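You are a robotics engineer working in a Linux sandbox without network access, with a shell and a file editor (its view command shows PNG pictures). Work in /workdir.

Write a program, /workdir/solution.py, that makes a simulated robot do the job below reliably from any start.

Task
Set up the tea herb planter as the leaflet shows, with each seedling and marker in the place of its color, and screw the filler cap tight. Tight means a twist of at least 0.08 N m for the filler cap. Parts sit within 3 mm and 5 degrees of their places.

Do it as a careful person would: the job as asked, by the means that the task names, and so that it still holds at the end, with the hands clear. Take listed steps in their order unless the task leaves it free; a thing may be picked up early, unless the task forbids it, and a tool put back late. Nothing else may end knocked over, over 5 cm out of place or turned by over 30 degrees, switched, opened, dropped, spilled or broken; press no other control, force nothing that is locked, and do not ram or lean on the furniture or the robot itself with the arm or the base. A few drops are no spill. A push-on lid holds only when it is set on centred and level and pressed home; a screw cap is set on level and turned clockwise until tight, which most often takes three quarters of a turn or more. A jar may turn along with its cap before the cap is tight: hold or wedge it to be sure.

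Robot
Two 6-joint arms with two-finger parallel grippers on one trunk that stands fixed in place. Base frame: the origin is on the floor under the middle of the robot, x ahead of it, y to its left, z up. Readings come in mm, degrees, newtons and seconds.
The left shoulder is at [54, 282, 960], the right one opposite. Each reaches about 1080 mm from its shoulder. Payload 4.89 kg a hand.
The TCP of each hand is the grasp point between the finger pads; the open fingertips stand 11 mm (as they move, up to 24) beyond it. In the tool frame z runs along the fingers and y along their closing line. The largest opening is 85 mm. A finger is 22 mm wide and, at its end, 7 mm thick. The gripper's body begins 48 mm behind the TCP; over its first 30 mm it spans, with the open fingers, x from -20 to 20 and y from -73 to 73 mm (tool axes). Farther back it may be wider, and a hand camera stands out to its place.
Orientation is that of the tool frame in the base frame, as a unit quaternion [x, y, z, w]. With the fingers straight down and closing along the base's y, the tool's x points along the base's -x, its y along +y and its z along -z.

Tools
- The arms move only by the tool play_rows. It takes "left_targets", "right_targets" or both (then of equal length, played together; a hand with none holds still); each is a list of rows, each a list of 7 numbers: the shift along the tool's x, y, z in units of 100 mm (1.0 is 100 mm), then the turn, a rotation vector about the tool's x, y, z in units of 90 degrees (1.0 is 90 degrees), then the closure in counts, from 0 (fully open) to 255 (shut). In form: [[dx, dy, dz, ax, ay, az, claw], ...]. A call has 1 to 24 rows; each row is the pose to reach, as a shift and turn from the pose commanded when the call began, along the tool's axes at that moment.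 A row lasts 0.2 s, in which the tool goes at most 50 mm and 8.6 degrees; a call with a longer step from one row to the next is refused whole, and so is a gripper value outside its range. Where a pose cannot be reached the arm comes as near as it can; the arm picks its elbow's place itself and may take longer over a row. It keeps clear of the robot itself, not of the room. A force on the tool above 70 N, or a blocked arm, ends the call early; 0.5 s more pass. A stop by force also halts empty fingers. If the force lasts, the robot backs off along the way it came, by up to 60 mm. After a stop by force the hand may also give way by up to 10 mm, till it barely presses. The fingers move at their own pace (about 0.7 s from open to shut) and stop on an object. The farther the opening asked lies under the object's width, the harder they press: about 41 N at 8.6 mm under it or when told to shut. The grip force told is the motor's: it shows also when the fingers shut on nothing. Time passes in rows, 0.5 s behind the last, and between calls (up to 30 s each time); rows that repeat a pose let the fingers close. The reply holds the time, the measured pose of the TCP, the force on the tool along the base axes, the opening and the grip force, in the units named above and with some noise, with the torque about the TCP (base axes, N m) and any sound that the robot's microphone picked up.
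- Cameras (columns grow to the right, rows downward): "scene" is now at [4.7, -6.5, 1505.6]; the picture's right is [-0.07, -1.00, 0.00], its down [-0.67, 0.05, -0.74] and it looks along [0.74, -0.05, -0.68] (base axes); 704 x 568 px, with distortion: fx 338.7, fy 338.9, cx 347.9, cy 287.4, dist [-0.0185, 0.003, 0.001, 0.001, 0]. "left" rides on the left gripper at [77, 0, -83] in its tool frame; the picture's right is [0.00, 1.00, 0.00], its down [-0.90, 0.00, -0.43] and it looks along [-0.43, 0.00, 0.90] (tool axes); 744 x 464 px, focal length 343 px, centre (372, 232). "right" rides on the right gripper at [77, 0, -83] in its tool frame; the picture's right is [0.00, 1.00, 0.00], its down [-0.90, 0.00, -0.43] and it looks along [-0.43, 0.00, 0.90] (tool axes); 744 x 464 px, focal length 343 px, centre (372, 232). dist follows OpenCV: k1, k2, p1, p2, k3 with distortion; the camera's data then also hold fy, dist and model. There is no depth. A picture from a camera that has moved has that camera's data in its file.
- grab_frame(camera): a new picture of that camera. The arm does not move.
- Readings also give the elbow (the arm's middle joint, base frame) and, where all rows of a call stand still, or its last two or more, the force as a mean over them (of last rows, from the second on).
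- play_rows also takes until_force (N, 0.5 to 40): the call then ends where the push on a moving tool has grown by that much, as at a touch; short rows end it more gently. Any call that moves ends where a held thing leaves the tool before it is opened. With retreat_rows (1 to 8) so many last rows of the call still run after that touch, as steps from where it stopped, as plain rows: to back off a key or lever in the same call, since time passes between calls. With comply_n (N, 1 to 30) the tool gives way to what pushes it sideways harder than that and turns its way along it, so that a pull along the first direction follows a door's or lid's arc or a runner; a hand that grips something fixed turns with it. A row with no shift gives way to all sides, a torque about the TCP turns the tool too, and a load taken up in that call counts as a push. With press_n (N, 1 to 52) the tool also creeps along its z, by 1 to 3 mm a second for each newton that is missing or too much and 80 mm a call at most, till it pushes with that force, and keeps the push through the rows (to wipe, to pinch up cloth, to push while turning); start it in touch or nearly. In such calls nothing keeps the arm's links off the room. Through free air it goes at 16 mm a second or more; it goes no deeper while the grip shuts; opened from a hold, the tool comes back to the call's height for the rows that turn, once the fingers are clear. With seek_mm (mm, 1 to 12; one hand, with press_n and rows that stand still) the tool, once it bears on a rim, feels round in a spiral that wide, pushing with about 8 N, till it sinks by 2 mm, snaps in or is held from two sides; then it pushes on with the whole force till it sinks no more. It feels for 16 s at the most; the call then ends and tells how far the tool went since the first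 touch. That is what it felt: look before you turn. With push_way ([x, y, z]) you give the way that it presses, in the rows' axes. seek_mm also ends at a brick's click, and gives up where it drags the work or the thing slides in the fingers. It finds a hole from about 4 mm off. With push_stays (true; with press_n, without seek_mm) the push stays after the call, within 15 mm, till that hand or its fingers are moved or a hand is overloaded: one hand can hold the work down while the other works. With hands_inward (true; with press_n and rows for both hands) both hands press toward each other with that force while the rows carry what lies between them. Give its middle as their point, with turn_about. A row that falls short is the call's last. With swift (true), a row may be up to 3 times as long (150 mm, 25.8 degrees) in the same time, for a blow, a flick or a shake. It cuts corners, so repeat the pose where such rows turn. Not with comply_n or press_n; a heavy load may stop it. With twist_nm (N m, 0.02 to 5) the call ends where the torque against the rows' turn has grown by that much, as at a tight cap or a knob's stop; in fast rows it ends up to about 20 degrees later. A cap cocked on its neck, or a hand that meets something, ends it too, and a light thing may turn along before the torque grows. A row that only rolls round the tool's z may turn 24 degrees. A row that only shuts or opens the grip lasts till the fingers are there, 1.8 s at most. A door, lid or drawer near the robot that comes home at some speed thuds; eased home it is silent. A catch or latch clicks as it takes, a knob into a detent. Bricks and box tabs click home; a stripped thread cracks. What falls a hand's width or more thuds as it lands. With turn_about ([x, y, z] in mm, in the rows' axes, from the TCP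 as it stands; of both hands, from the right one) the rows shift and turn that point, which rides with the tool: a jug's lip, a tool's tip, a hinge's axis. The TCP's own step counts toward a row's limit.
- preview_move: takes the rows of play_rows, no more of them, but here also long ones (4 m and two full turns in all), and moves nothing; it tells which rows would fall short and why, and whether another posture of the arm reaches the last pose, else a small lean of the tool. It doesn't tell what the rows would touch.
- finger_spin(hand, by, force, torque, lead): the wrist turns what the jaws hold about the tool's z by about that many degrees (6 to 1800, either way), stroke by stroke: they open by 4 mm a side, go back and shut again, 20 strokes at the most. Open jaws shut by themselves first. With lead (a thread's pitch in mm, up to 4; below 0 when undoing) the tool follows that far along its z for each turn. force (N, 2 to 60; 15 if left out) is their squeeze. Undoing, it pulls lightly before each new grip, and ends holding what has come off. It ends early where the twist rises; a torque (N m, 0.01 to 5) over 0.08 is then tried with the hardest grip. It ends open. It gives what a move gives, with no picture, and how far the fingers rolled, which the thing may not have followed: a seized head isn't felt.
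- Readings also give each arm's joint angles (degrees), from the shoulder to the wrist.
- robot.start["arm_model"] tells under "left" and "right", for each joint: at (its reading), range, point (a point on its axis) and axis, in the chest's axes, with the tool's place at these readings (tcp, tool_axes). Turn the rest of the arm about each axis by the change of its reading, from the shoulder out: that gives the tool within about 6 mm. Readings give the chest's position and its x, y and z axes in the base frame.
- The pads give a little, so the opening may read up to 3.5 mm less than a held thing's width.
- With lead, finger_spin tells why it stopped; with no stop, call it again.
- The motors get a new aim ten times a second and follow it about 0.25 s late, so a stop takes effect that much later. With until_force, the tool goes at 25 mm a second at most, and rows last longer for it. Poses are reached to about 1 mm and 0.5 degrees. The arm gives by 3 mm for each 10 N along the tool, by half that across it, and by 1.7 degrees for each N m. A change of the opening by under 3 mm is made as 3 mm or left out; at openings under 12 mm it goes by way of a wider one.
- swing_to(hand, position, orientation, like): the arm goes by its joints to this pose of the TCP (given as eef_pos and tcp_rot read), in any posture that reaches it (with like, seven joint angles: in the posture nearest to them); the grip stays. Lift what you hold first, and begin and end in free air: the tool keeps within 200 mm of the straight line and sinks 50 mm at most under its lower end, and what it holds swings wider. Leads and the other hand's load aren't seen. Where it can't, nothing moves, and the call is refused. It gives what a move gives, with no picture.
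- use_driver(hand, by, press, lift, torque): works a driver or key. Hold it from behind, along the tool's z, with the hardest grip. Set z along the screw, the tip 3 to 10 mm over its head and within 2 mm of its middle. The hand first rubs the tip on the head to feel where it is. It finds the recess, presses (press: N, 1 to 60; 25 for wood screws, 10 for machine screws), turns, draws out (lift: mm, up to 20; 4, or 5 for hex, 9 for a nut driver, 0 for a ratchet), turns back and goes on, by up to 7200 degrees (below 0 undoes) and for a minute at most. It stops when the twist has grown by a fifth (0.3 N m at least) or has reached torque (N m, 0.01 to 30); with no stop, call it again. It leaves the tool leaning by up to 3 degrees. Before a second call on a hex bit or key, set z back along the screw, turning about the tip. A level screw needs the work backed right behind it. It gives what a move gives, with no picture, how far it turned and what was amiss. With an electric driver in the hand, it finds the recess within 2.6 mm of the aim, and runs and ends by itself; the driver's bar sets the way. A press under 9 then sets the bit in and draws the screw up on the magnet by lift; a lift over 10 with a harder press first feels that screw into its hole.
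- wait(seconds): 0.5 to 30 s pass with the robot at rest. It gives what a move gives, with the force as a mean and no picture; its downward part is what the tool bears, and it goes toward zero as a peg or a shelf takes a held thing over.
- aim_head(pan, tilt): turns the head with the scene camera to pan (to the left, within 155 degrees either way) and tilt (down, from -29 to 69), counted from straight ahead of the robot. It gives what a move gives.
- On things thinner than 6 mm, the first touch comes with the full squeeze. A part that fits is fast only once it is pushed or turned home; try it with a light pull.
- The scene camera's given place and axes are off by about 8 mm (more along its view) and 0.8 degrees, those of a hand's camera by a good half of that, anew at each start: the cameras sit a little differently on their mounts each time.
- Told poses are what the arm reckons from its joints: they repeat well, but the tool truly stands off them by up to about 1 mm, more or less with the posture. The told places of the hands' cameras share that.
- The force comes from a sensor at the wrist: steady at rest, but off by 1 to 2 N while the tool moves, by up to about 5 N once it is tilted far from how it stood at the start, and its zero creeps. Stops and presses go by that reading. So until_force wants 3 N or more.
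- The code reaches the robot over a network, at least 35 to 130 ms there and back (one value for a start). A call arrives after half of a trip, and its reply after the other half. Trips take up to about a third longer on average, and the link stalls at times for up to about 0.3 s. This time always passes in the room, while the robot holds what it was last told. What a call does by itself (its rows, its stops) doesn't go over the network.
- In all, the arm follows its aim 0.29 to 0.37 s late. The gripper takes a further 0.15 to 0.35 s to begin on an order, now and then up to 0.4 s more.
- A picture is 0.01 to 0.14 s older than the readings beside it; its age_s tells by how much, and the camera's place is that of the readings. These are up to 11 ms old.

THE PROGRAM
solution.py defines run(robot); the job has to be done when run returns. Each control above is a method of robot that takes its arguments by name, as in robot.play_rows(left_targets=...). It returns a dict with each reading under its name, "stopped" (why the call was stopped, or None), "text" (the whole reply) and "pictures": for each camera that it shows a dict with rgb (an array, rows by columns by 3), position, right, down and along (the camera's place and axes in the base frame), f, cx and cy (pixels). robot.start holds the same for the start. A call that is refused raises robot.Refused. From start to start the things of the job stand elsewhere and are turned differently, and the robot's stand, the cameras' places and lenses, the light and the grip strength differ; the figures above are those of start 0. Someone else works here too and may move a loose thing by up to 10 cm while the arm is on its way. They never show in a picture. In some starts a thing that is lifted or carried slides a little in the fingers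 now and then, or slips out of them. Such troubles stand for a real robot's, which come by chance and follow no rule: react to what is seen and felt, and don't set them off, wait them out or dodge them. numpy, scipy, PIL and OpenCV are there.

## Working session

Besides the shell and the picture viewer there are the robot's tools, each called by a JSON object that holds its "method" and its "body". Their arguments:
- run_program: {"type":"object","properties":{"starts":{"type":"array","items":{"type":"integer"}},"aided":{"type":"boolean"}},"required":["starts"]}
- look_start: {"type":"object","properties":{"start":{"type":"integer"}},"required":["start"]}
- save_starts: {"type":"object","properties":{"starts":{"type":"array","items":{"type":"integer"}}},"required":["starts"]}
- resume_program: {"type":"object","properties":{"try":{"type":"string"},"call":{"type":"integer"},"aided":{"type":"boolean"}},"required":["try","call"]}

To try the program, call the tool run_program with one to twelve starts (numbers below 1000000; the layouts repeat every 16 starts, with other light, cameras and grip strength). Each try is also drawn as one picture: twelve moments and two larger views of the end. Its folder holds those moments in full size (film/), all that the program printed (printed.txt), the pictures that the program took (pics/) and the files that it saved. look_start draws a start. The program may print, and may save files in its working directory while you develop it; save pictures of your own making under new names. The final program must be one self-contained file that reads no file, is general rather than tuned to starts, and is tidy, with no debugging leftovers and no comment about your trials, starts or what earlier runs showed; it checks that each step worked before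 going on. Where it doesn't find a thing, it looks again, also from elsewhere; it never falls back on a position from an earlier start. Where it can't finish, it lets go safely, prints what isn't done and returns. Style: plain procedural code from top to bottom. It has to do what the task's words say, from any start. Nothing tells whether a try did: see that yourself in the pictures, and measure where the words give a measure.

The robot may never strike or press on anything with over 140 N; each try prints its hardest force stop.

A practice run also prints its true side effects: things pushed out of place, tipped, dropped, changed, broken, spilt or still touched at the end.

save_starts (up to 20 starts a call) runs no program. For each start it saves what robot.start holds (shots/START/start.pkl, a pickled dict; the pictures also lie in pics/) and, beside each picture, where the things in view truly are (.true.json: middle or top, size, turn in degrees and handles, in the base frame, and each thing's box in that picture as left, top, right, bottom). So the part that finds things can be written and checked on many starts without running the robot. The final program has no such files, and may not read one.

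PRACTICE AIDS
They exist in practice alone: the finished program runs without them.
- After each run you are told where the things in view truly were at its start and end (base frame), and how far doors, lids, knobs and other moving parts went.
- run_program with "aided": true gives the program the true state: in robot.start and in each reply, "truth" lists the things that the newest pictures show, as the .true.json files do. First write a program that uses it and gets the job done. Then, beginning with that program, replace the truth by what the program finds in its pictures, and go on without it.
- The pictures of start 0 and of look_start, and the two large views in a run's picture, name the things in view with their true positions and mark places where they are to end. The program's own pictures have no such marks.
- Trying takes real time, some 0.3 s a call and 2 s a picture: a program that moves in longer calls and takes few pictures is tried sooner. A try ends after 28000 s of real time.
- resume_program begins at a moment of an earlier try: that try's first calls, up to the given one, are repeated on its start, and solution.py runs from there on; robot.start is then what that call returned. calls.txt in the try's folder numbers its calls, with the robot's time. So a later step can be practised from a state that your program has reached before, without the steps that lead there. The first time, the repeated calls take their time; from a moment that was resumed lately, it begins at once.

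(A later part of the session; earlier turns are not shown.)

```bash
cd /workdir; ls; wc -l src/*; cat dev/build.sh
```

```text
dev
pics
runs
shots
solution.py
src
src_v1
src_v2a
start0
v
   85 src/a_geo.py
  106 src/b_kinds.py
  225 src/c_see.py
  208 src/d_move.py
  280 src/e_find.py
  375 src/f_job.py
   82 src/z_dev.py
 1361 total
#!/bin/bash
cd /workdir; cat src/a_geo.py src/b_kinds.py src/c_see.py src/d_move.py src/e_find.py src/f_job.py > solution.py
[ "$1" = final ] || cat src/z_dev.py >> solution.py
python3 -c "import ast;ast.parse(open('solution.py').read())" && wc -l solution.py; python3 -m pyflakes solution.py 2>/dev/null
```

```bash
cd /workdir; cat src/a_geo.py src/b_kinds.py
```

```text
from functools import lru_cache

import cv2
import numpy as np
from numpy.linalg import inv, norm
from scipy.ndimage import gaussian_filter
from scipy.optimize import least_squares
from scipy.spatial import ConvexHull
from scipy.spatial.transform import Rotation


# ---------------------------------------------------------------- poses and shapes

def pose(x=0.0, y=0.0, z=0.0, roll=0.0, pitch=0.0, yaw=0.0):
    """A 4 x 4 pose from a shift and a rotation vector in degrees."""
    T = np.eye(4)
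    T[:3, :3] = Rotation.from_rotvec([roll, pitch, yaw], degrees=True).as_matrix()
    T[:3, 3] = x, y, z
    return T


def put(T, points):
    return np.asarray(points, float) @ T[:3, :3].T + T[:3, 3]


def turn_of(T):
    return Rotation.from_matrix(T[:3, :3]).as_rotvec(degrees=True)


def yaw_of(T):
    return np.degrees(np.arctan2(T[1, 0], T[0, 0]))


def tilt_of(T):
    return np.degrees(np.arccos(np.clip(T[2, 2], -1, 1)))


def at_height(T, z):
    return pose(z=z - T[2, 3]) @ T


def wrap(angle):
    return (angle + 180) % 360 - 180


def fingers_down(yaw, lean=0.0):
    """The tool pointing down; with a positive lean the fingers point toward the yaw."""
    return pose(yaw=yaw) @ pose(pitch=180 - lean)


def lathe(*profile, at=(0, 0)):
    """Points on a round body, from its (radius, height) corners."""
    rings = [profile[0]]
    for a, b in zip(profile, profile[1:]):
        rings += list(np.linspace(a, b, int(abs(b[1] - a[1]) // 5) + 2)[1:])
    a = np.linspace(0, 2 * np.pi, 40, endpoint=False)
    return np.vstack([np.c_[at[0] + r * np.cos(a), at[1] + r * np.sin(a), 0 * a + z] for r, z in rings])


def block(xs, ys, zs, step=4.0, faces=False):
    """Points along the edges of a box, or all over its faces, from its ranges."""
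    axes = [np.linspace(a, b, int(np.ceil((b - a) / step)) + 1) for a, b in (xs, ys, zs)]
    grid = np.stack(np.meshgrid(*axes), -1).reshape(-1, 3)
    return grid[((grid == grid.min(0)) | (grid == grid.max(0))).sum(1) >= (1 if faces else 2)]


def solid(bottom, top, radius=0.0, half=(0, 0), at=(0, 0)):
    """A box that is widened all round by a radius; with a radius alone it is a cylinder."""
    return np.array(at, float), np.array(half, float), radius, bottom, top


def skin(shape):
    """Points round a solid."""
    at, half, radius, bottom, top = shape
    points = lathe((1, bottom), (1, top))[::2]
    points[:, :2] = at + np.clip(3 * half.max() * points[:, :2], -half, half) + radius * points[:, :2]
    return points


def away_from(shape, points):
    """The shortest steps from a solid to points in its frame; zero for those inside of it."""
    at, half, radius, bottom, top = shape
    flat = points[..., :2] - np.clip(points[..., :2], at - half, at + half)
    flat *= np.maximum(1 - radius / (norm(flat, axis=-1, keepdims=True) + 1e-9), 0)
    return np.concatenate([flat, points[..., 2:] - np.clip(points[..., 2:], bottom, top)], -1)


# ---------------------------------------------------------------- the kit, in mm

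TABLE = 740.0
HERBS = ['green', 'yellow', 'purple', 'red']     # the leaflet's order, from the left
ROWS = [136.7, 67.8, -1.0, -69.9]                # their places along the deck
NECK = (24.0, -138.0)
GAUGE_HOLE = (-37.0, -138.0)

# Ranges of brightness, red over green and blue over green, as logarithms, once the table's colour is evened out.
TABLE_RGB = np.array([105.0, 124.0, 143.0])
COLOURS = {
    'white': [(0.35, 2), (-0.05, 0.07), (-0.09, 0.04)],
    'orange': [(-1.3, 0.3), (0.32, 0.75), (-0.45, -0.1)],
    'wood': [(-0.6, 0.4), (0.11, 0.24), (-0.38, -0.2)],
    'black': [(-3, -0.6), (-0.09, 0.03), (-0.02, 0.1)],
    'slate': [(-1.6, -0.35), (-0.07, 0.13), (-0.12, 0.08)],
    'grey': [(-0.3, 0.2), (-0.06, -0.02), (0.03, 0.07)],
    'clear': [(0.08, 0.5), (-0.12, -0.05), (0.01, 0.07)],
    'blue': [(-1.2, 0.3), (-0.7, -0.03), (0.25, 0.65)],
    'green': [(-1.0, 0.3), (-0.85, -0.38), (-0.5, -0.25)],
    'yellow': [(-0.9, 0.5), (0.0, 0.26), (-1.3, -0.56)],
    'purple': [(-0.9, 0.4), (0.12, 0.32), (0.3, 0.68)],
    'red': [(-0.9, 0.2), (0.6, 1.15), (-0.15, 0.18)],
    'soil': [(-1.8, -0.3), (0.08, 0.24), (-0.18, -0.05)],
}
TINT = np.array([145.0, 157.0, 160.0])      # of the domes
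LOOKS_LIKE = {'black': 'slate', 'slate': 'black', 'grey': 'clear', 'clear': 'grey'}

DECK_RIM = np.array([p for p in block((-65, 65), (-180, 180), (0, 0))
                     if (abs(p[0]) < 58 or abs(p[1]) < 173) and (p[0] < 60 or abs(p[1]) > 45)])

# A shape is a list of convex pieces: (points, colour or None for glass, whether it is a hole).
SHAPES = {
    'deck': [(DECK_RIM, 'white', False), (lathe((7.6, 0), at=GAUGE_HOLE)[::2], 'white', True)]
            + [(lathe((20.8, 0), at=(8, y)), 'white', True) for y in ROWS]
            + [(block((-47, -41), (y - 6.6, y + 6.6), (0, 0), 1.5), 'white', True) for y in ROWS],
    'trough': [(np.array([p for p in block((-65, 65), (-180, 180), (2, 71)) if abs(p[0]) < 58 or abs(p[1]) < 173]),
                'orange', False)],
    'rack': [(block((-115, 115), (-85, 85), (0, 23)), 'wood', False)],
    'pot': [(lathe((27, 40), (27, 42.5)), 'black', False),
            (lathe((15.5, 0), (19.7, 40), (20.5, 53)), 'black', False)],
    'dome': [(lathe((24.5, 0), (24.5, 38), (17.8, 47)), 'clear', False)],
    'cap': [(lathe((22.6, 0), (22.6, 27)), 'blue', False)],
    'strainer': [(lathe((16.5, 28), (16.5, 30)), 'grey', False),
                 (lathe((11.7, 0), (13, 28)), 'slate', False)],
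    'gauge': [(lathe((10.3, 62), (10.3, 65.5)), 'slate', False),
              (lathe((7.5, 0), (7.5, 62)), 'slate', False), (lathe((7, 65.5), (7, 105)), None, False)],
}
for herb in HERBS:
    SHAPES[herb + ' seedling'] = [(lathe((15.4, 51), (15.4, 62.3)), herb, False),
                                  (lathe((11, 0), (14.8, 51)), 'soil', False)]
    SHAPES[herb + ' marker'] = [(block((-2.5, 2.5), (-21, 21), (22, 44), 2.0), herb, False),
                                (block((-2.5, 2.5), (-6, 6), (4, 22), 2.0), herb, False)]

# The room that each thing takes up.
SOLIDS = {
    'table': [solid(-100, 0, half=(2000, 2000))],
    'deck': [solid(-16, 0, 8, (57, 172)), solid(0, 20, half=(6, 35), at=(53.5, 0)), solid(0, 12, 18.7, at=NECK)],
    'trough': [solid(0, 72, 8, (57, 172))],
    'rack': [solid(0, 23, half=(115, 85))],
    'pot': [solid(0, 53, 20.5), solid(40, 42.5, 27)],
    'dome': [solid(0, 47, 25)],
    'cap': [solid(0, 27, 23)],
    'strainer': [solid(0, 40, 13), solid(28, 30, 16.5)],
    'gauge': [solid(0, 105, 7), solid(61.5, 65, 11)],
}
for herb in HERBS:
    SOLIDS[herb + ' seedling'] = [solid(0, 78, 13), solid(35, 63, 15.5)]
    SOLIDS[herb + ' marker'] = [solid(0, 22, half=(2.5, 6)), solid(22, 44, half=(2.5, 21))]

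# The tilts at which a part lies still on a level top.
RESTS = {'pot': (0, 74, 180), 'dome': (0, 90, 180), 'cap': (0, 90, 180), 'strainer': (0, 80), 'seedling': (0, 85),
         'marker': (90,), 'gauge': (86,)}


LEANS = (0, 10, 20, -20, 30, -30, 45, -45, 60, -60, -68, 75, -75, 90, -90)


def make_grip(at, width, wide, hold, loose, leans=LEANS, beyond=20, short=0, cost=0):
    """A way to take a thing. The fingertips come down to the pose at, in the thing's frame, and reach at most so far
    beyond it when they lean. The thing has that width there; wide, hold and loose are the openings asked on the way
    to it, for holding it and for letting go, which is done so much short of its place."""
    return {'at': at, 'width': width, 'wide': wide, 'hold': hold, 'loose': loose, 'leans': leans, 'beyond': beyond,
            'short': short, 'cost': cost}


GRIPS = {
    'deck': [make_grip(pose(53.5, 0, 5, yaw=90), 12, 26, 0, 26, leans=(0,))],
    'trough': [make_grip(pose(-63, 150, 56, yaw=-90), 4, 30, 0, 24, leans=(0, 10, 20, 30, 40)),
               make_grip(pose(-35, 178, 58), 4, 26, 0, 20, leans=(10, 20, 30, 40), cost=60)],
    'strainer': [make_grip(pose(z=22), 33, 50, 30, 43, short=7)],
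    'cap': [make_grip(pose(z=11), 45, 62, 42, 56, short=1.5),
            make_grip(pose(z=19, pitch=180), 45, 62, 42, 56, cost=60)],
    'pot': [make_grip(pose(z=44), 39, 58, 36, 50, short=1.2),
            make_grip(pose(z=30, pitch=180), 35, 62, 31, 58, cost=60)],
    'seedling': [make_grip(pose(z=51), 30, 48, 29.7, 40, short=0.5)],
    'dome': [make_grip(pose(z=20), 48.5, 66, 44.5, 57, short=2.5),
             make_grip(pose(z=30, pitch=180), 48.5, 66, 44.5, 57, cost=60)],
    'marker': [make_grip(pose(z=33, yaw=yaw), 5, 24, 0, 14) for yaw in (90, -90)]
              + [make_grip(pose(z=28, yaw=yaw), 42, 54, 39, 49, cost=60) for yaw in (0, 180)]
              + [make_grip(pose(z=24, yaw=yaw), 42, 54, 39, 49, (90, 75, -90, -75), 1.2, cost=90) for yaw in (0, 180)],
    'gauge': [make_grip(pose(z=70), 14, 32, 10, 24),
              make_grip(pose(z=68), 14, 32, 10, 24, (45, 60, 75, 90, -45, -60, -75, -90), 7, cost=60)],
}
```

```bash
cd /workdir; cat src/c_see.py src/d_move.py
```

```text
# ---------------------------------------------------------------- seeing

CAMERA = pose(77, 0, -83, pitch=-25.54) @ pose(yaw=90)      # a hand's camera in its tool frame
MOUNT = {'left': np.eye(4), 'right': np.eye(4)}             # how each camera really sits on its mount
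GAIN = {}                                                   # what evens out each camera's colours


def tip_depth(width):
    """How far the fingertips stand beyond the TCP."""
    return np.interp(width, [25, 38.5, 52.4, 65, 85], [24.2, 23, 21, 18, 11])


def finger_boxes(width):
    """The fingers and their linkages as ranges in the tool frame."""
    tip, w = tip_depth(width), width / 2
    left = [((-11, 11), (w, w + 7), (tip - 6, tip)),
            ((-11, 11), (w, w + 14), (tip - 40, tip - 6)),
            ((-14, 14), (w - 4, w + 32), (tip - 56, tip - 40)),
            ((-16, 16), (w - 4, min(w + 45, 75)), (-62, tip - 56))]
    return left + [(xs, (-ys[1], -ys[0]), zs) for xs, ys, zs in left]


def project(view, points, eye=None):
    p = put(inv(view['eye'] if eye is None else eye), points)
    return view['f'] * p[..., :2] / np.maximum(p[..., 2:], 5) + view['centre']


def sample(image, uv):
    """Values of an image between its pixels; zero outside of it."""
    uv = np.clip(uv, -9, 2000).astype(np.float32)
    return cv2.remap(image, uv[..., 0], uv[..., 1], cv2.INTER_LINEAR)


def behind(view, bodies, margin=4):
    """The view without the parts of the picture that these convex bodies cover."""
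    free = view['free'].copy()
    for points in bodies:
        hull = cv2.convexHull(np.clip(project(view, points), -3000, 3000).astype(np.int32))
        cv2.fillConvexPoly(free, hull, 0)
        cv2.polylines(free, [hull], True, 0, 2 * margin)
    return dict(view, free=free)


def even_out(rgb, hand):
    """The picture with its colours scaled so that the table has its own. The table is the bluest large area."""
    if hand not in GAIN:
        blueness = (rgb[..., 2] + 8) / (rgb[..., 0] + 8)
        GAIN[hand] = TABLE_RGB / np.median(rgb[blueness > np.quantile(blueness, 0.8)], axis=0)
    for _ in range(2):
        r, g, b = cv2.split(np.log((rgb * GAIN[hand] + 8) / (TABLE_RGB + 8)))
        table = (abs(r - g) < 0.07) & (abs(b - g) < 0.07) & (abs(g) < 0.6)
        if table.sum() > 8000:
            GAIN[hand] = TABLE_RGB / np.median(rgb[table], axis=0)
    return (rgb * GAIN[hand]).astype(np.float32)


def make_view(picture, hand, tcp, width):
    """A hand camera's picture with its pose, its evened colours and the part that the fingers leave free."""
    rgb = picture['rgb'].astype(np.float32)
    burnt = cv2.GaussianBlur(rgb, (0, 0), 0.8).min(2) > 228
    rgb = even_out(rgb, hand)
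    r, g, b = cv2.split(np.log(cv2.GaussianBlur(rgb, (0, 0), 0.8) + 8))
    tool = pose(*tcp)
    axes = np.array([picture['right'], picture['down'], picture['along']]).T
    tool[:3, :3] = Rotation.from_matrix(axes @ CAMERA[:3, :3].T).as_matrix()
    view = {'tool': tool, 'eye': tool @ CAMERA @ MOUNT[hand], 'f': picture['f'], 'rgb': rgb, 'burnt': burnt, 'likes': {},
            'centre': np.array([picture['cx'], picture['cy']]) - 0.5, 'free': np.ones(r.shape, np.float32),
            'tones': [(r + g + b) / 3 - np.log(TABLE_RGB + 8).mean(), r - g, b - g]}
    return behind(view, [put(tool, block(*box, step=99)) for box in finger_boxes(width)])


def likeness(view, colour):
    """How much each pixel looks like a colour, from 0 to 1."""
    if colour not in view['likes']:
        off = sum((np.maximum(np.maximum(low - tone, tone - high), 0) / soft) ** 2
                  for tone, (low, high), soft in zip(view['tones'], COLOURS[colour], (0.12, 0.03, 0.03)))
        view['likes'][colour] = np.where(view['burnt'], colour == 'white', np.exp(-off)).astype(np.float32)
    return view['likes'][colour]


def outline(view, kind, T, floor=-np.inf):
    """The edges that a thing at pose T shows: per piece its points, their pixels, outward normals and colour."""
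    pieces = []
    for points, colour, hole in SHAPES[kind]:
        points = points[put(T, points)[:, 2] > floor]
        if len(points) > 8:
            uv = project(view, put(T, points))
            distance = norm(put(T, points.mean(0)) - view['eye'][:3, 3])
            pieces.append((points, uv, ConvexHull(uv, qhull_options='QJ').equations, colour, hole, distance))
    edges = []
    for points, uv, sides, colour, hole, distance in pieces:
        gap = uv @ sides[:, :2].T + sides[:, 2]
        shown = gap.max(1) > -0.2
        normal = np.exp(4 * (gap - gap.max(1, keepdims=True))) @ sides[:, :2]
        normal *= (-1 if hole else 1) / (norm(normal, axis=1, keepdims=True) + 1e-9)
        if np.ptp(points[:, 2]) == 0:       # of a flat face, only the edges that hide their own side wall
            shown &= ((project(view, put(T, points - [0, 0, 10])) - uv) * normal).sum(1) < 0
        for _, other_uv, other, other_colour, other_hole, other_distance in pieces:
            if other_uv is not uv and not hole and not other_hole and (other_colour == colour or other_distance < distance):
                shown &= (uv @ other[:, :2].T + other[:, 2]).max(1) > 0.5
        if colour and shown.any():
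            edges.append((points[shown], uv[shown], normal[shown], colour))
    return edges


def match(view, kind, T, reach, floor=-np.inf):
    """Seeks each edge point within reach pixels: points, found pixels, normals, and how many were sought."""
    steps = np.arange(-reach - 3, reach + 3.1, 0.5)
    found, sought = [(np.zeros((0, 3)), np.zeros((0, 2)), np.zeros((0, 2)))], 0
    for points, uv, normal, colour in outline(view, kind, T, floor):
        line = uv[:, None] + steps[:, None] * normal[:, None]
        rgb, like, free = (sample(image, line) for image in (view['rgb'], likeness(view, colour), view['free']))
        if colour == 'clear':       # it draws whatever lies behind it toward its own tint
            like = -norm(rgb - TINT, axis=2) / 60
        slope = norm(rgb[:, 8:-4] - rgb[:, 4:-8], axis=2)
        drop = np.maximum(like[:, :-12], like[:, 2:-10]) - np.minimum(like[:, 12:], like[:, 10:-2])
        score = slope * np.clip(drop, 0, 0.6) * (free[:, :-12] > 0.99) * (free[:, 12:] > 0.99)
        best = (score * np.exp(-(steps[6:-6] / (reach + 2)) ** 2)).argmax(1)[:, None]
        near = abs(np.arange(slope.shape[1]) - best) <= 4
        weight = np.maximum(slope - 0.6 * (slope * near).max(1, keepdims=True), 0) * near + 1e-9
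        shift = weight @ steps[6:-6] / weight.sum(1)
        seen = free[:, len(steps) // 2 - 6:len(steps) // 2 + 7].min(1) > 0.99
        good = seen & (score.max(1) > 3)
        found.append((points[good], (uv + shift[:, None] * normal)[good], normal[good]))
        sought += seen.sum()
    return [np.vstack(column) for column in zip(*found)] + [sought]


def misses(view, matched, T, eye=None):
    points, uv, normal, _ = matched
    return ((project(view, put(T, points), eye) - uv) * normal).sum(1)


def fit(views, kind, T, slack, frame=None, reach=10, floor=-np.inf):
    """Lays a thing's outline on the pictures. Its pose may change along and about the axes of frame (its own if
    none is given) by about slack. Returns the pose and the share of the outline that lies on edges."""
    frame = T if frame is None else frame
    rest = inv(frame) @ T
    slack = np.array(slack, float)
    free = slack > 0

    def moved(q):
        change = np.zeros(6)
        change[free] = q[:-1] * slack[free]
        return frame @ pose(*change) @ rest

    def errors(q):
        return np.concatenate([misses(v, m, moved(q)) + 0.2 * q[-1] for v, m in zip(views, matched)] + [q])

    q = np.zeros(free.sum() + 1)        # the last one lets blur swell the outline
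    for span in (reach, reach, reach // 2 + 1, 4, 3):
        matched = [match(view, kind, moved(q), span, floor) for view in views]
        q = least_squares(errors, q, loss='soft_l1', f_scale=0.15 * span, max_nfev=12).x
    on_edge = (abs(errors(q)[:-len(q)]) < 1.5).sum()
    return moved(q), on_edge / max(sum(m[3] for m in matched), 16)


def search(views, kind, rest, xs, ys, yaws=(0,), step=2.5, floor=-np.inf):
    """Likely poses of a thing within the ranges xs and ys, best first. It stands or lies as in the pose rest. Level by
    level, the pictures are laid on a plan of the table and compared with the thing's cross-section."""
    pad = int(max(norm(put(rest, points)[:, :2], axis=1).max() for points, _, _ in SHAPES[kind]) / step) + 8
    x, y = np.meshgrid(*(np.arange(a - pad * step, b + pad * step, step) for a, b in (xs, ys)))
    colour = SHAPES[kind][0][1]
    pieces = [(put(rest, points), hole) for points, c, hole in SHAPES[kind] if c == colour]
    heights = np.vstack([points for points, _ in pieces])[:, 2]
    top, bottom = heights.max(), max(floor, heights.min())
    total, count = np.zeros((len(yaws),) + x.shape, np.float32), 0
    for z in np.linspace(top - 1, bottom + 1, 4) if top > bottom + 2 else [top]:
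        slices = [(points[abs(points[:, 2] - z) < 4], hole) for points, hole in pieces if min(abs(points[:, 2] - z)) < 4]
        if not slices:
            continue
        like, seen = 0, 0
        for view in views:
            uv = project(view, np.dstack([x, y, 0 * x + z]))
            like = like + sample(likeness(view, colour) * view['free'], uv)
            seen = seen + sample(view['free'], uv)
        plan = ((like + 0.03) / (seen + 0.1)).astype(np.float32)
        for k, yaw in enumerate(yaws):
            mask = np.zeros((2 * pad + 1,) * 2, np.float32)
            for points, hole in slices:
                corners = np.round(put(pose(yaw=yaw), points)[:, :2] / step + pad).astype(np.int32)
                cv2.fillConvexPoly(mask, cv2.convexHull(corners), 0 if hole else 1)
            rim = cv2.dilate(mask, np.ones((9, 9))) - mask
            total[k] += cv2.filter2D(plan, -1, mask / mask.sum() - 0.6 * rim / rim.sum())
        count += 1
    score = (total.max(0) / count)[pad:-pad, pad:-pad]
    peaks = np.argwhere((score > 0.2) & (score == cv2.dilate(score, np.ones((9, 9)))))
    peaks = sorted(peaks, key=lambda ij: -score[tuple(ij)])
    return [pose(x[i, j], y[i, j], yaw=yaws[total[:, i, j].argmax()]) @ rest for i, j in np.reshape(peaks, (-1, 2))[:12] + pad]


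def calibrate(hand, views, deck):
    """Finds how the camera sits on its mount from pictures of the deck; returns the deck's pose and the mean miss."""
    matched = []
    for view in views:
        T = deck
        for reach in (20, 8):
            T, _ = fit([view], 'deck', T, [8, 8, 8, 1, 1, 1], view['eye'], reach)
        matched.append(match(view, 'deck', T, 3))

    def errors(q):
        rows = [misses(v, m, deck @ pose(*q[6:12]), v['eye'] @ pose(*q[:6])) + q[12] for v, m in zip(views, matched)]
        return np.concatenate(rows + [q / [8, 8, 8, 1, 1, 1, 50, 50, 0.1, 0.1, 0.1, 20, 1]])

    result = least_squares(errors, np.zeros(13), loss='soft_l1', f_scale=0.4)
    MOUNT[hand] = MOUNT[hand] @ pose(*result.x[:6])
    return deck @ pose(*result.x[6:12]), np.median(abs(result.fun))


def cover(views, kind, T, shifts, floor=-np.inf):
    """How much of a thing at pose T, moved by each of the shifts, shows its colours in the pictures."""
    total, seen = np.zeros(len(shifts)), 8.0
    pieces = [(points, colour) for points, colour, _ in SHAPES[kind] if colour]
    for points, colour in pieces:
        inner = put(T, 0.85 * points[::len(points) // 40] + 0.15 * points.mean(0))
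        inner = inner[inner[:, 2] > floor]
        for view in views if len(inner) else []:
            uv = project(view, inner + shifts[:, None])
            likes = {c: sample(likeness(view, c), uv) for _, c in pieces}
            free = sample(view['free'], uv)
            total += (free * (likes[colour] + np.max(list(likes.values()), 0)) / 2).sum(1)
            seen += free.sum(1)
    return total / seen


# ---------------------------------------------------------------- moving

READINGS = {}
OPENING = {'left': 85.0, 'right': 85.0}
CLEAR = TABLE + 148          # above everything on the table
SIDE = {'left': 1, 'right': -1}
SHOULDER = {'left': np.array([60, 420, 960]), 'right': np.array([60, -420, 960])}
HAND_BOXES = [((-20, 20), (-40, 40), (-62, -48)), ((-23, 23), (-78, 78), (-95, -62)), ((-43, 43), (-43, 43), (-200, -95)),
              ((60, 104), (-18, 18), (-121, -77)), ((-60, -28), (-19, 19), (-126, -77))]
WRIST_JOINT = lathe((1, -56), (30, -48), (48, -30), (56, 0))[::3]
LOST = 'left the tool'       # in the reply to a move in which the load fell
BLOCKED = 2000               # the cost of a pose in which the hand would touch something


class Trouble(Exception):
    """A step that did not work."""


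def tool_pose(hand):
    T = pose(*READINGS[hand + '_eef_pos'])
    T[:3, :3] = Rotation.from_quat(READINGS[hand + '_tcp_rot']).as_matrix()
    return T


def wrist_joints(hand, tool):
    """Where the wrist's joints are at a pose of the tool, from the tool to the forearm."""
    wrist = put(tool, [0, 0, -242])
    x, y, _ = wrist - SHOULDER[hand]
    heading = np.arctan2(y, x) + SIDE[hand] * np.arcsin(134 / np.hypot(x, y))
    across = np.array([-np.sin(heading), np.cos(heading), 0])
    link = np.cross(tool[:3, 2], across)
    middle = wrist - 100 * link / norm(link)
    return wrist, middle, middle + 134 * SIDE[hand] * across


def arm_state(hand, tool):
    """The arm's heading, its stretch from shoulder to wrist and its wrist's roll at a pose of the tool."""
    wrist, middle, forearm = wrist_joints(hand, tool)
    across, link = SIDE[hand] * (forearm - middle), wrist - middle
    heading, roll = np.degrees([np.arctan2(-across[0], across[1]), np.arctan2(link @ tool[:3, 1], -link @ tool[:3, 0])])
    return heading, norm(forearm - SHOULDER[hand]), roll


def reachable(hand, tool):
    heading, stretch, roll = arm_state(hand, tool)
    sideways = put(pose(yaw=-heading), tool[:3, 2])[1]
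    return 350 < stretch < 803 and abs(roll) < 166 and abs(sideways) < 0.85


def drawn_in(hand, tool):
    """The pose, brought toward the shoulder as far as needed to be in easy reach."""
    while arm_state(hand, tool)[1] > 790:
        tool = pose(*0.01 * (SHOULDER[hand][:2] - tool[:2, 3])) @ tool
    return tool


def yaw_and_lean(hand, tool):
    """As for fingers_down, with the yaw counted the way that the wrist can turn."""
    heading = arm_state(hand, tool)[0]
    yaw = heading + wrap(np.degrees(np.arctan2(-tool[0, 1], tool[1, 1])) - heading)
    ahead, _, up = put(pose(yaw=-yaw), tool[:3, 2])
    return np.array([yaw, np.degrees(np.arctan2(ahead, -up))])


def play(robot, hand, path, **options):
    start = inv(tool_pose(hand))
    claw = int(round(255 * (1 - OPENING[hand] / 85)))
    rows = [[*((start @ T)[:3, 3] / 100).tolist(), *(turn_of(start @ T) / 90).tolist(), claw] for T in path]
    READINGS.update(robot.play_rows(**{hand + '_targets': rows}, **options))
    return READINGS['stopped']


def move(robot, hand, *stops, step=40.0, **options):
    """Goes straight from stop to stop. Returns why it ended early: at a touch, or as the hand lost its load."""
    path = [tool_pose(hand)]
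    for stop in stops:
        start = path[-1]
        shift, turn = stop[:3, 3] - start[:3, 3], turn_of(inv(start) @ stop)
        count = int(max(norm(shift) / step, norm(turn) / 7.5)) + 1
        path += [pose(*shift * k / count) @ start @ pose(0, 0, 0, *turn * k / count) for k in range(1, count + 1)]
    path = path[1:] + path[-1:]
    for first in range(0, len(path), 22):
        rows = path[first:first + 22]
        stopped = play(robot, hand, rows, **options)
        if stopped and (options or LOST in stopped):
            return stopped
        error = inv(rows[-1]) @ tool_pose(hand)
        miss = norm(error[:3, 3])
        if miss > 9 or norm(turn_of(error)) > 4:
            raise Trouble(f'the {hand} hand did not get where it was sent: {stopped or "out of reach"}')
    if miss > 2.5 and not options:
        play(robot, hand, path[-2:])
    return ''


def settle(robot, hand, tool):
    """Goes to a pose and takes out what error is left."""
    for _ in range(3):
        move(robot, hand, tool, step=20)
        error = inv(tool) @ tool_pose(hand)
        if norm(error[:3, 3]) < 0.35 and norm(turn_of(error)) < 0.25:
            return


def way(hand, start, end, shift, turn):
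    """Poses in reach between two poses of the tool, at most that shift and turn apart."""
    start, end = (np.r_[T[:3, 3], yaw_and_lean(hand, T)] for T in (start, end))
    count = int(max(norm((end - start)[:3]) / shift, norm((end - start)[3:]) / turn)) + 2
    return [drawn_in(hand, pose(x, y, z) @ fingers_down(yaw, lean)) for x, y, z, yaw, lean in np.linspace(start, end, count)[1:-1]]


def travel(robot, hand, tool):
    """Takes the empty hand to a pose by way of the free air."""
    start, end = (at_height(T, max(T[2, 3], CLEAR + 30)) for T in (tool_pose(hand), tool))
    if tool_pose(hand)[2, 3] < start[2, 3] - 3:
        move(robot, hand, start, step=25)
    move(robot, hand, *way(hand, start, end, 110, 30), end)
    if tool[2, 3] < end[2, 3]:
        move(robot, hand, tool, step=25)


def set_fingers(robot, hand, width):
    """Opens or shuts the fingers; returns the opening that they came to."""
    if width != OPENING[hand]:
        OPENING[hand] = width
        for _ in range(3):
            if not play(robot, hand, [tool_pose(hand)] * 2):
                break
    return READINGS[hand + '_grip_width']


def look(robot, hand):
    picture = robot.grab_frame(camera=hand)['pictures'][hand]
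    return make_view(picture, hand, READINGS[hand + '_eef_pos'], READINGS[hand + '_grip_width'])


def park(robot, hand):
    rest = pose(640, 420 * SIDE[hand], 1000) @ fingers_down(0)
    if norm(tool_pose(hand)[:3, 3] - rest[:3, 3]) > 10:
        travel(robot, hand, rest)


@lru_cache
def hand_skin(width):
    return np.vstack([block(*box, step=5, faces=True) for box in finger_boxes(width)]
                     + [block(*box, step=10, faces=True) for box in HAND_BOXES])


def hand_points(hand, tool, width):
    """Points all over the hand and the wrist's joints."""
    return np.vstack([put(tool, hand_skin(width))] + [joint + WRIST_JOINT for joint in wrist_joints(hand, tool)])


def bodies_of(things):
    return [put(T, skin(shape)) for kind, T in things for shape in SOLIDS[kind]]


def obstacles(things):
    """The solids of these things, each with its pose and the corners of a roomy box round it."""
    shapes = [(shape, T) for kind, T in things for shape in SOLIDS[kind]]
    return [(shape, T, body.min(0) - 16, body.max(0) + 16) for (shape, T), body in zip(shapes, bodies_of(things))]


def gaps(points, solids):
    """How near the points come to each of those solids that they come near at all."""
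    points, found = points[points[:, 2] < CLEAR], [99.0]
    if len(points):
        lowest, highest = points.min(0), points.max(0)
        for shape, T, low, high in solids:
            if (low < highest).all() and (high > lowest).all():
                near = points[((points > low) & (points < high)).all(1)]
                found.append(norm(away_from(shape, (near - T[:3, 3]) @ T[:3, :3]), axis=1).min(initial=99))
    return np.array(found)


def best_pose(hand, frames, grasp, width, solids, limit):
    """Of these frames, the one in which the tool's pose grasp is in reach, most upright and has the most room.
    Returns its cost and the frame, or None in its stead if all cost more than the limit."""
    choices = []
    for frame in frames:
        tool = frame @ grasp
        if abs(tool[2, 1]) < 0.6 and tool[2, 2] < 0.1 and reachable(hand, tool):
            yaw, lean = yaw_and_lean(hand, tool)
            choices.append((abs(yaw) / 30 + abs(lean) / 4 + max(0, lean - 20) / 2 + 60 * abs(tool[2, 1]), frame))
    best = (limit, None)
    for cost, frame in sorted(choices, key=lambda choice: choice[0]):
        tool = frame @ grasp
        if cost < best[0] and reachable(hand, at_height(tool, max(CLEAR + 30, tool[2, 3] + 60))):
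            room = gaps(hand_points(hand, tool, width), solids)
            cost += (np.maximum(12 - room, 0) ** 2).sum() + BLOCKED * (room.min() < 0.5)
            best = min(best, (cost, frame), key=lambda choice: choice[0])
    return best


def carry(robot, hand, tool, load, solids):
    """Brings the tool over a pose, rising only as far as the hand and its load, points in the tool's frame, need to
    clear the solids. Returns why the move was stopped, if it was."""
    stops = [tool_pose(hand)]
    for T in stops + way(hand, stops[0], tool, 20, 6) + [tool]:
        T = at_height(T, max(stops[-1][2, 3], tool[2, 3] + 8 if T is tool else 0))
        while gaps(np.vstack([hand_points(hand, T, round(OPENING[hand])), put(T, load)]), solids).min() < 14:
            T = pose(z=3) @ T
        if T[2, 3] > stops[-1][2, 3] + 1:
            stops.append(at_height(stops[-1], T[2, 3]))
        stops.append(T)
    return move(robot, hand, *stops[1:], step=24)
```

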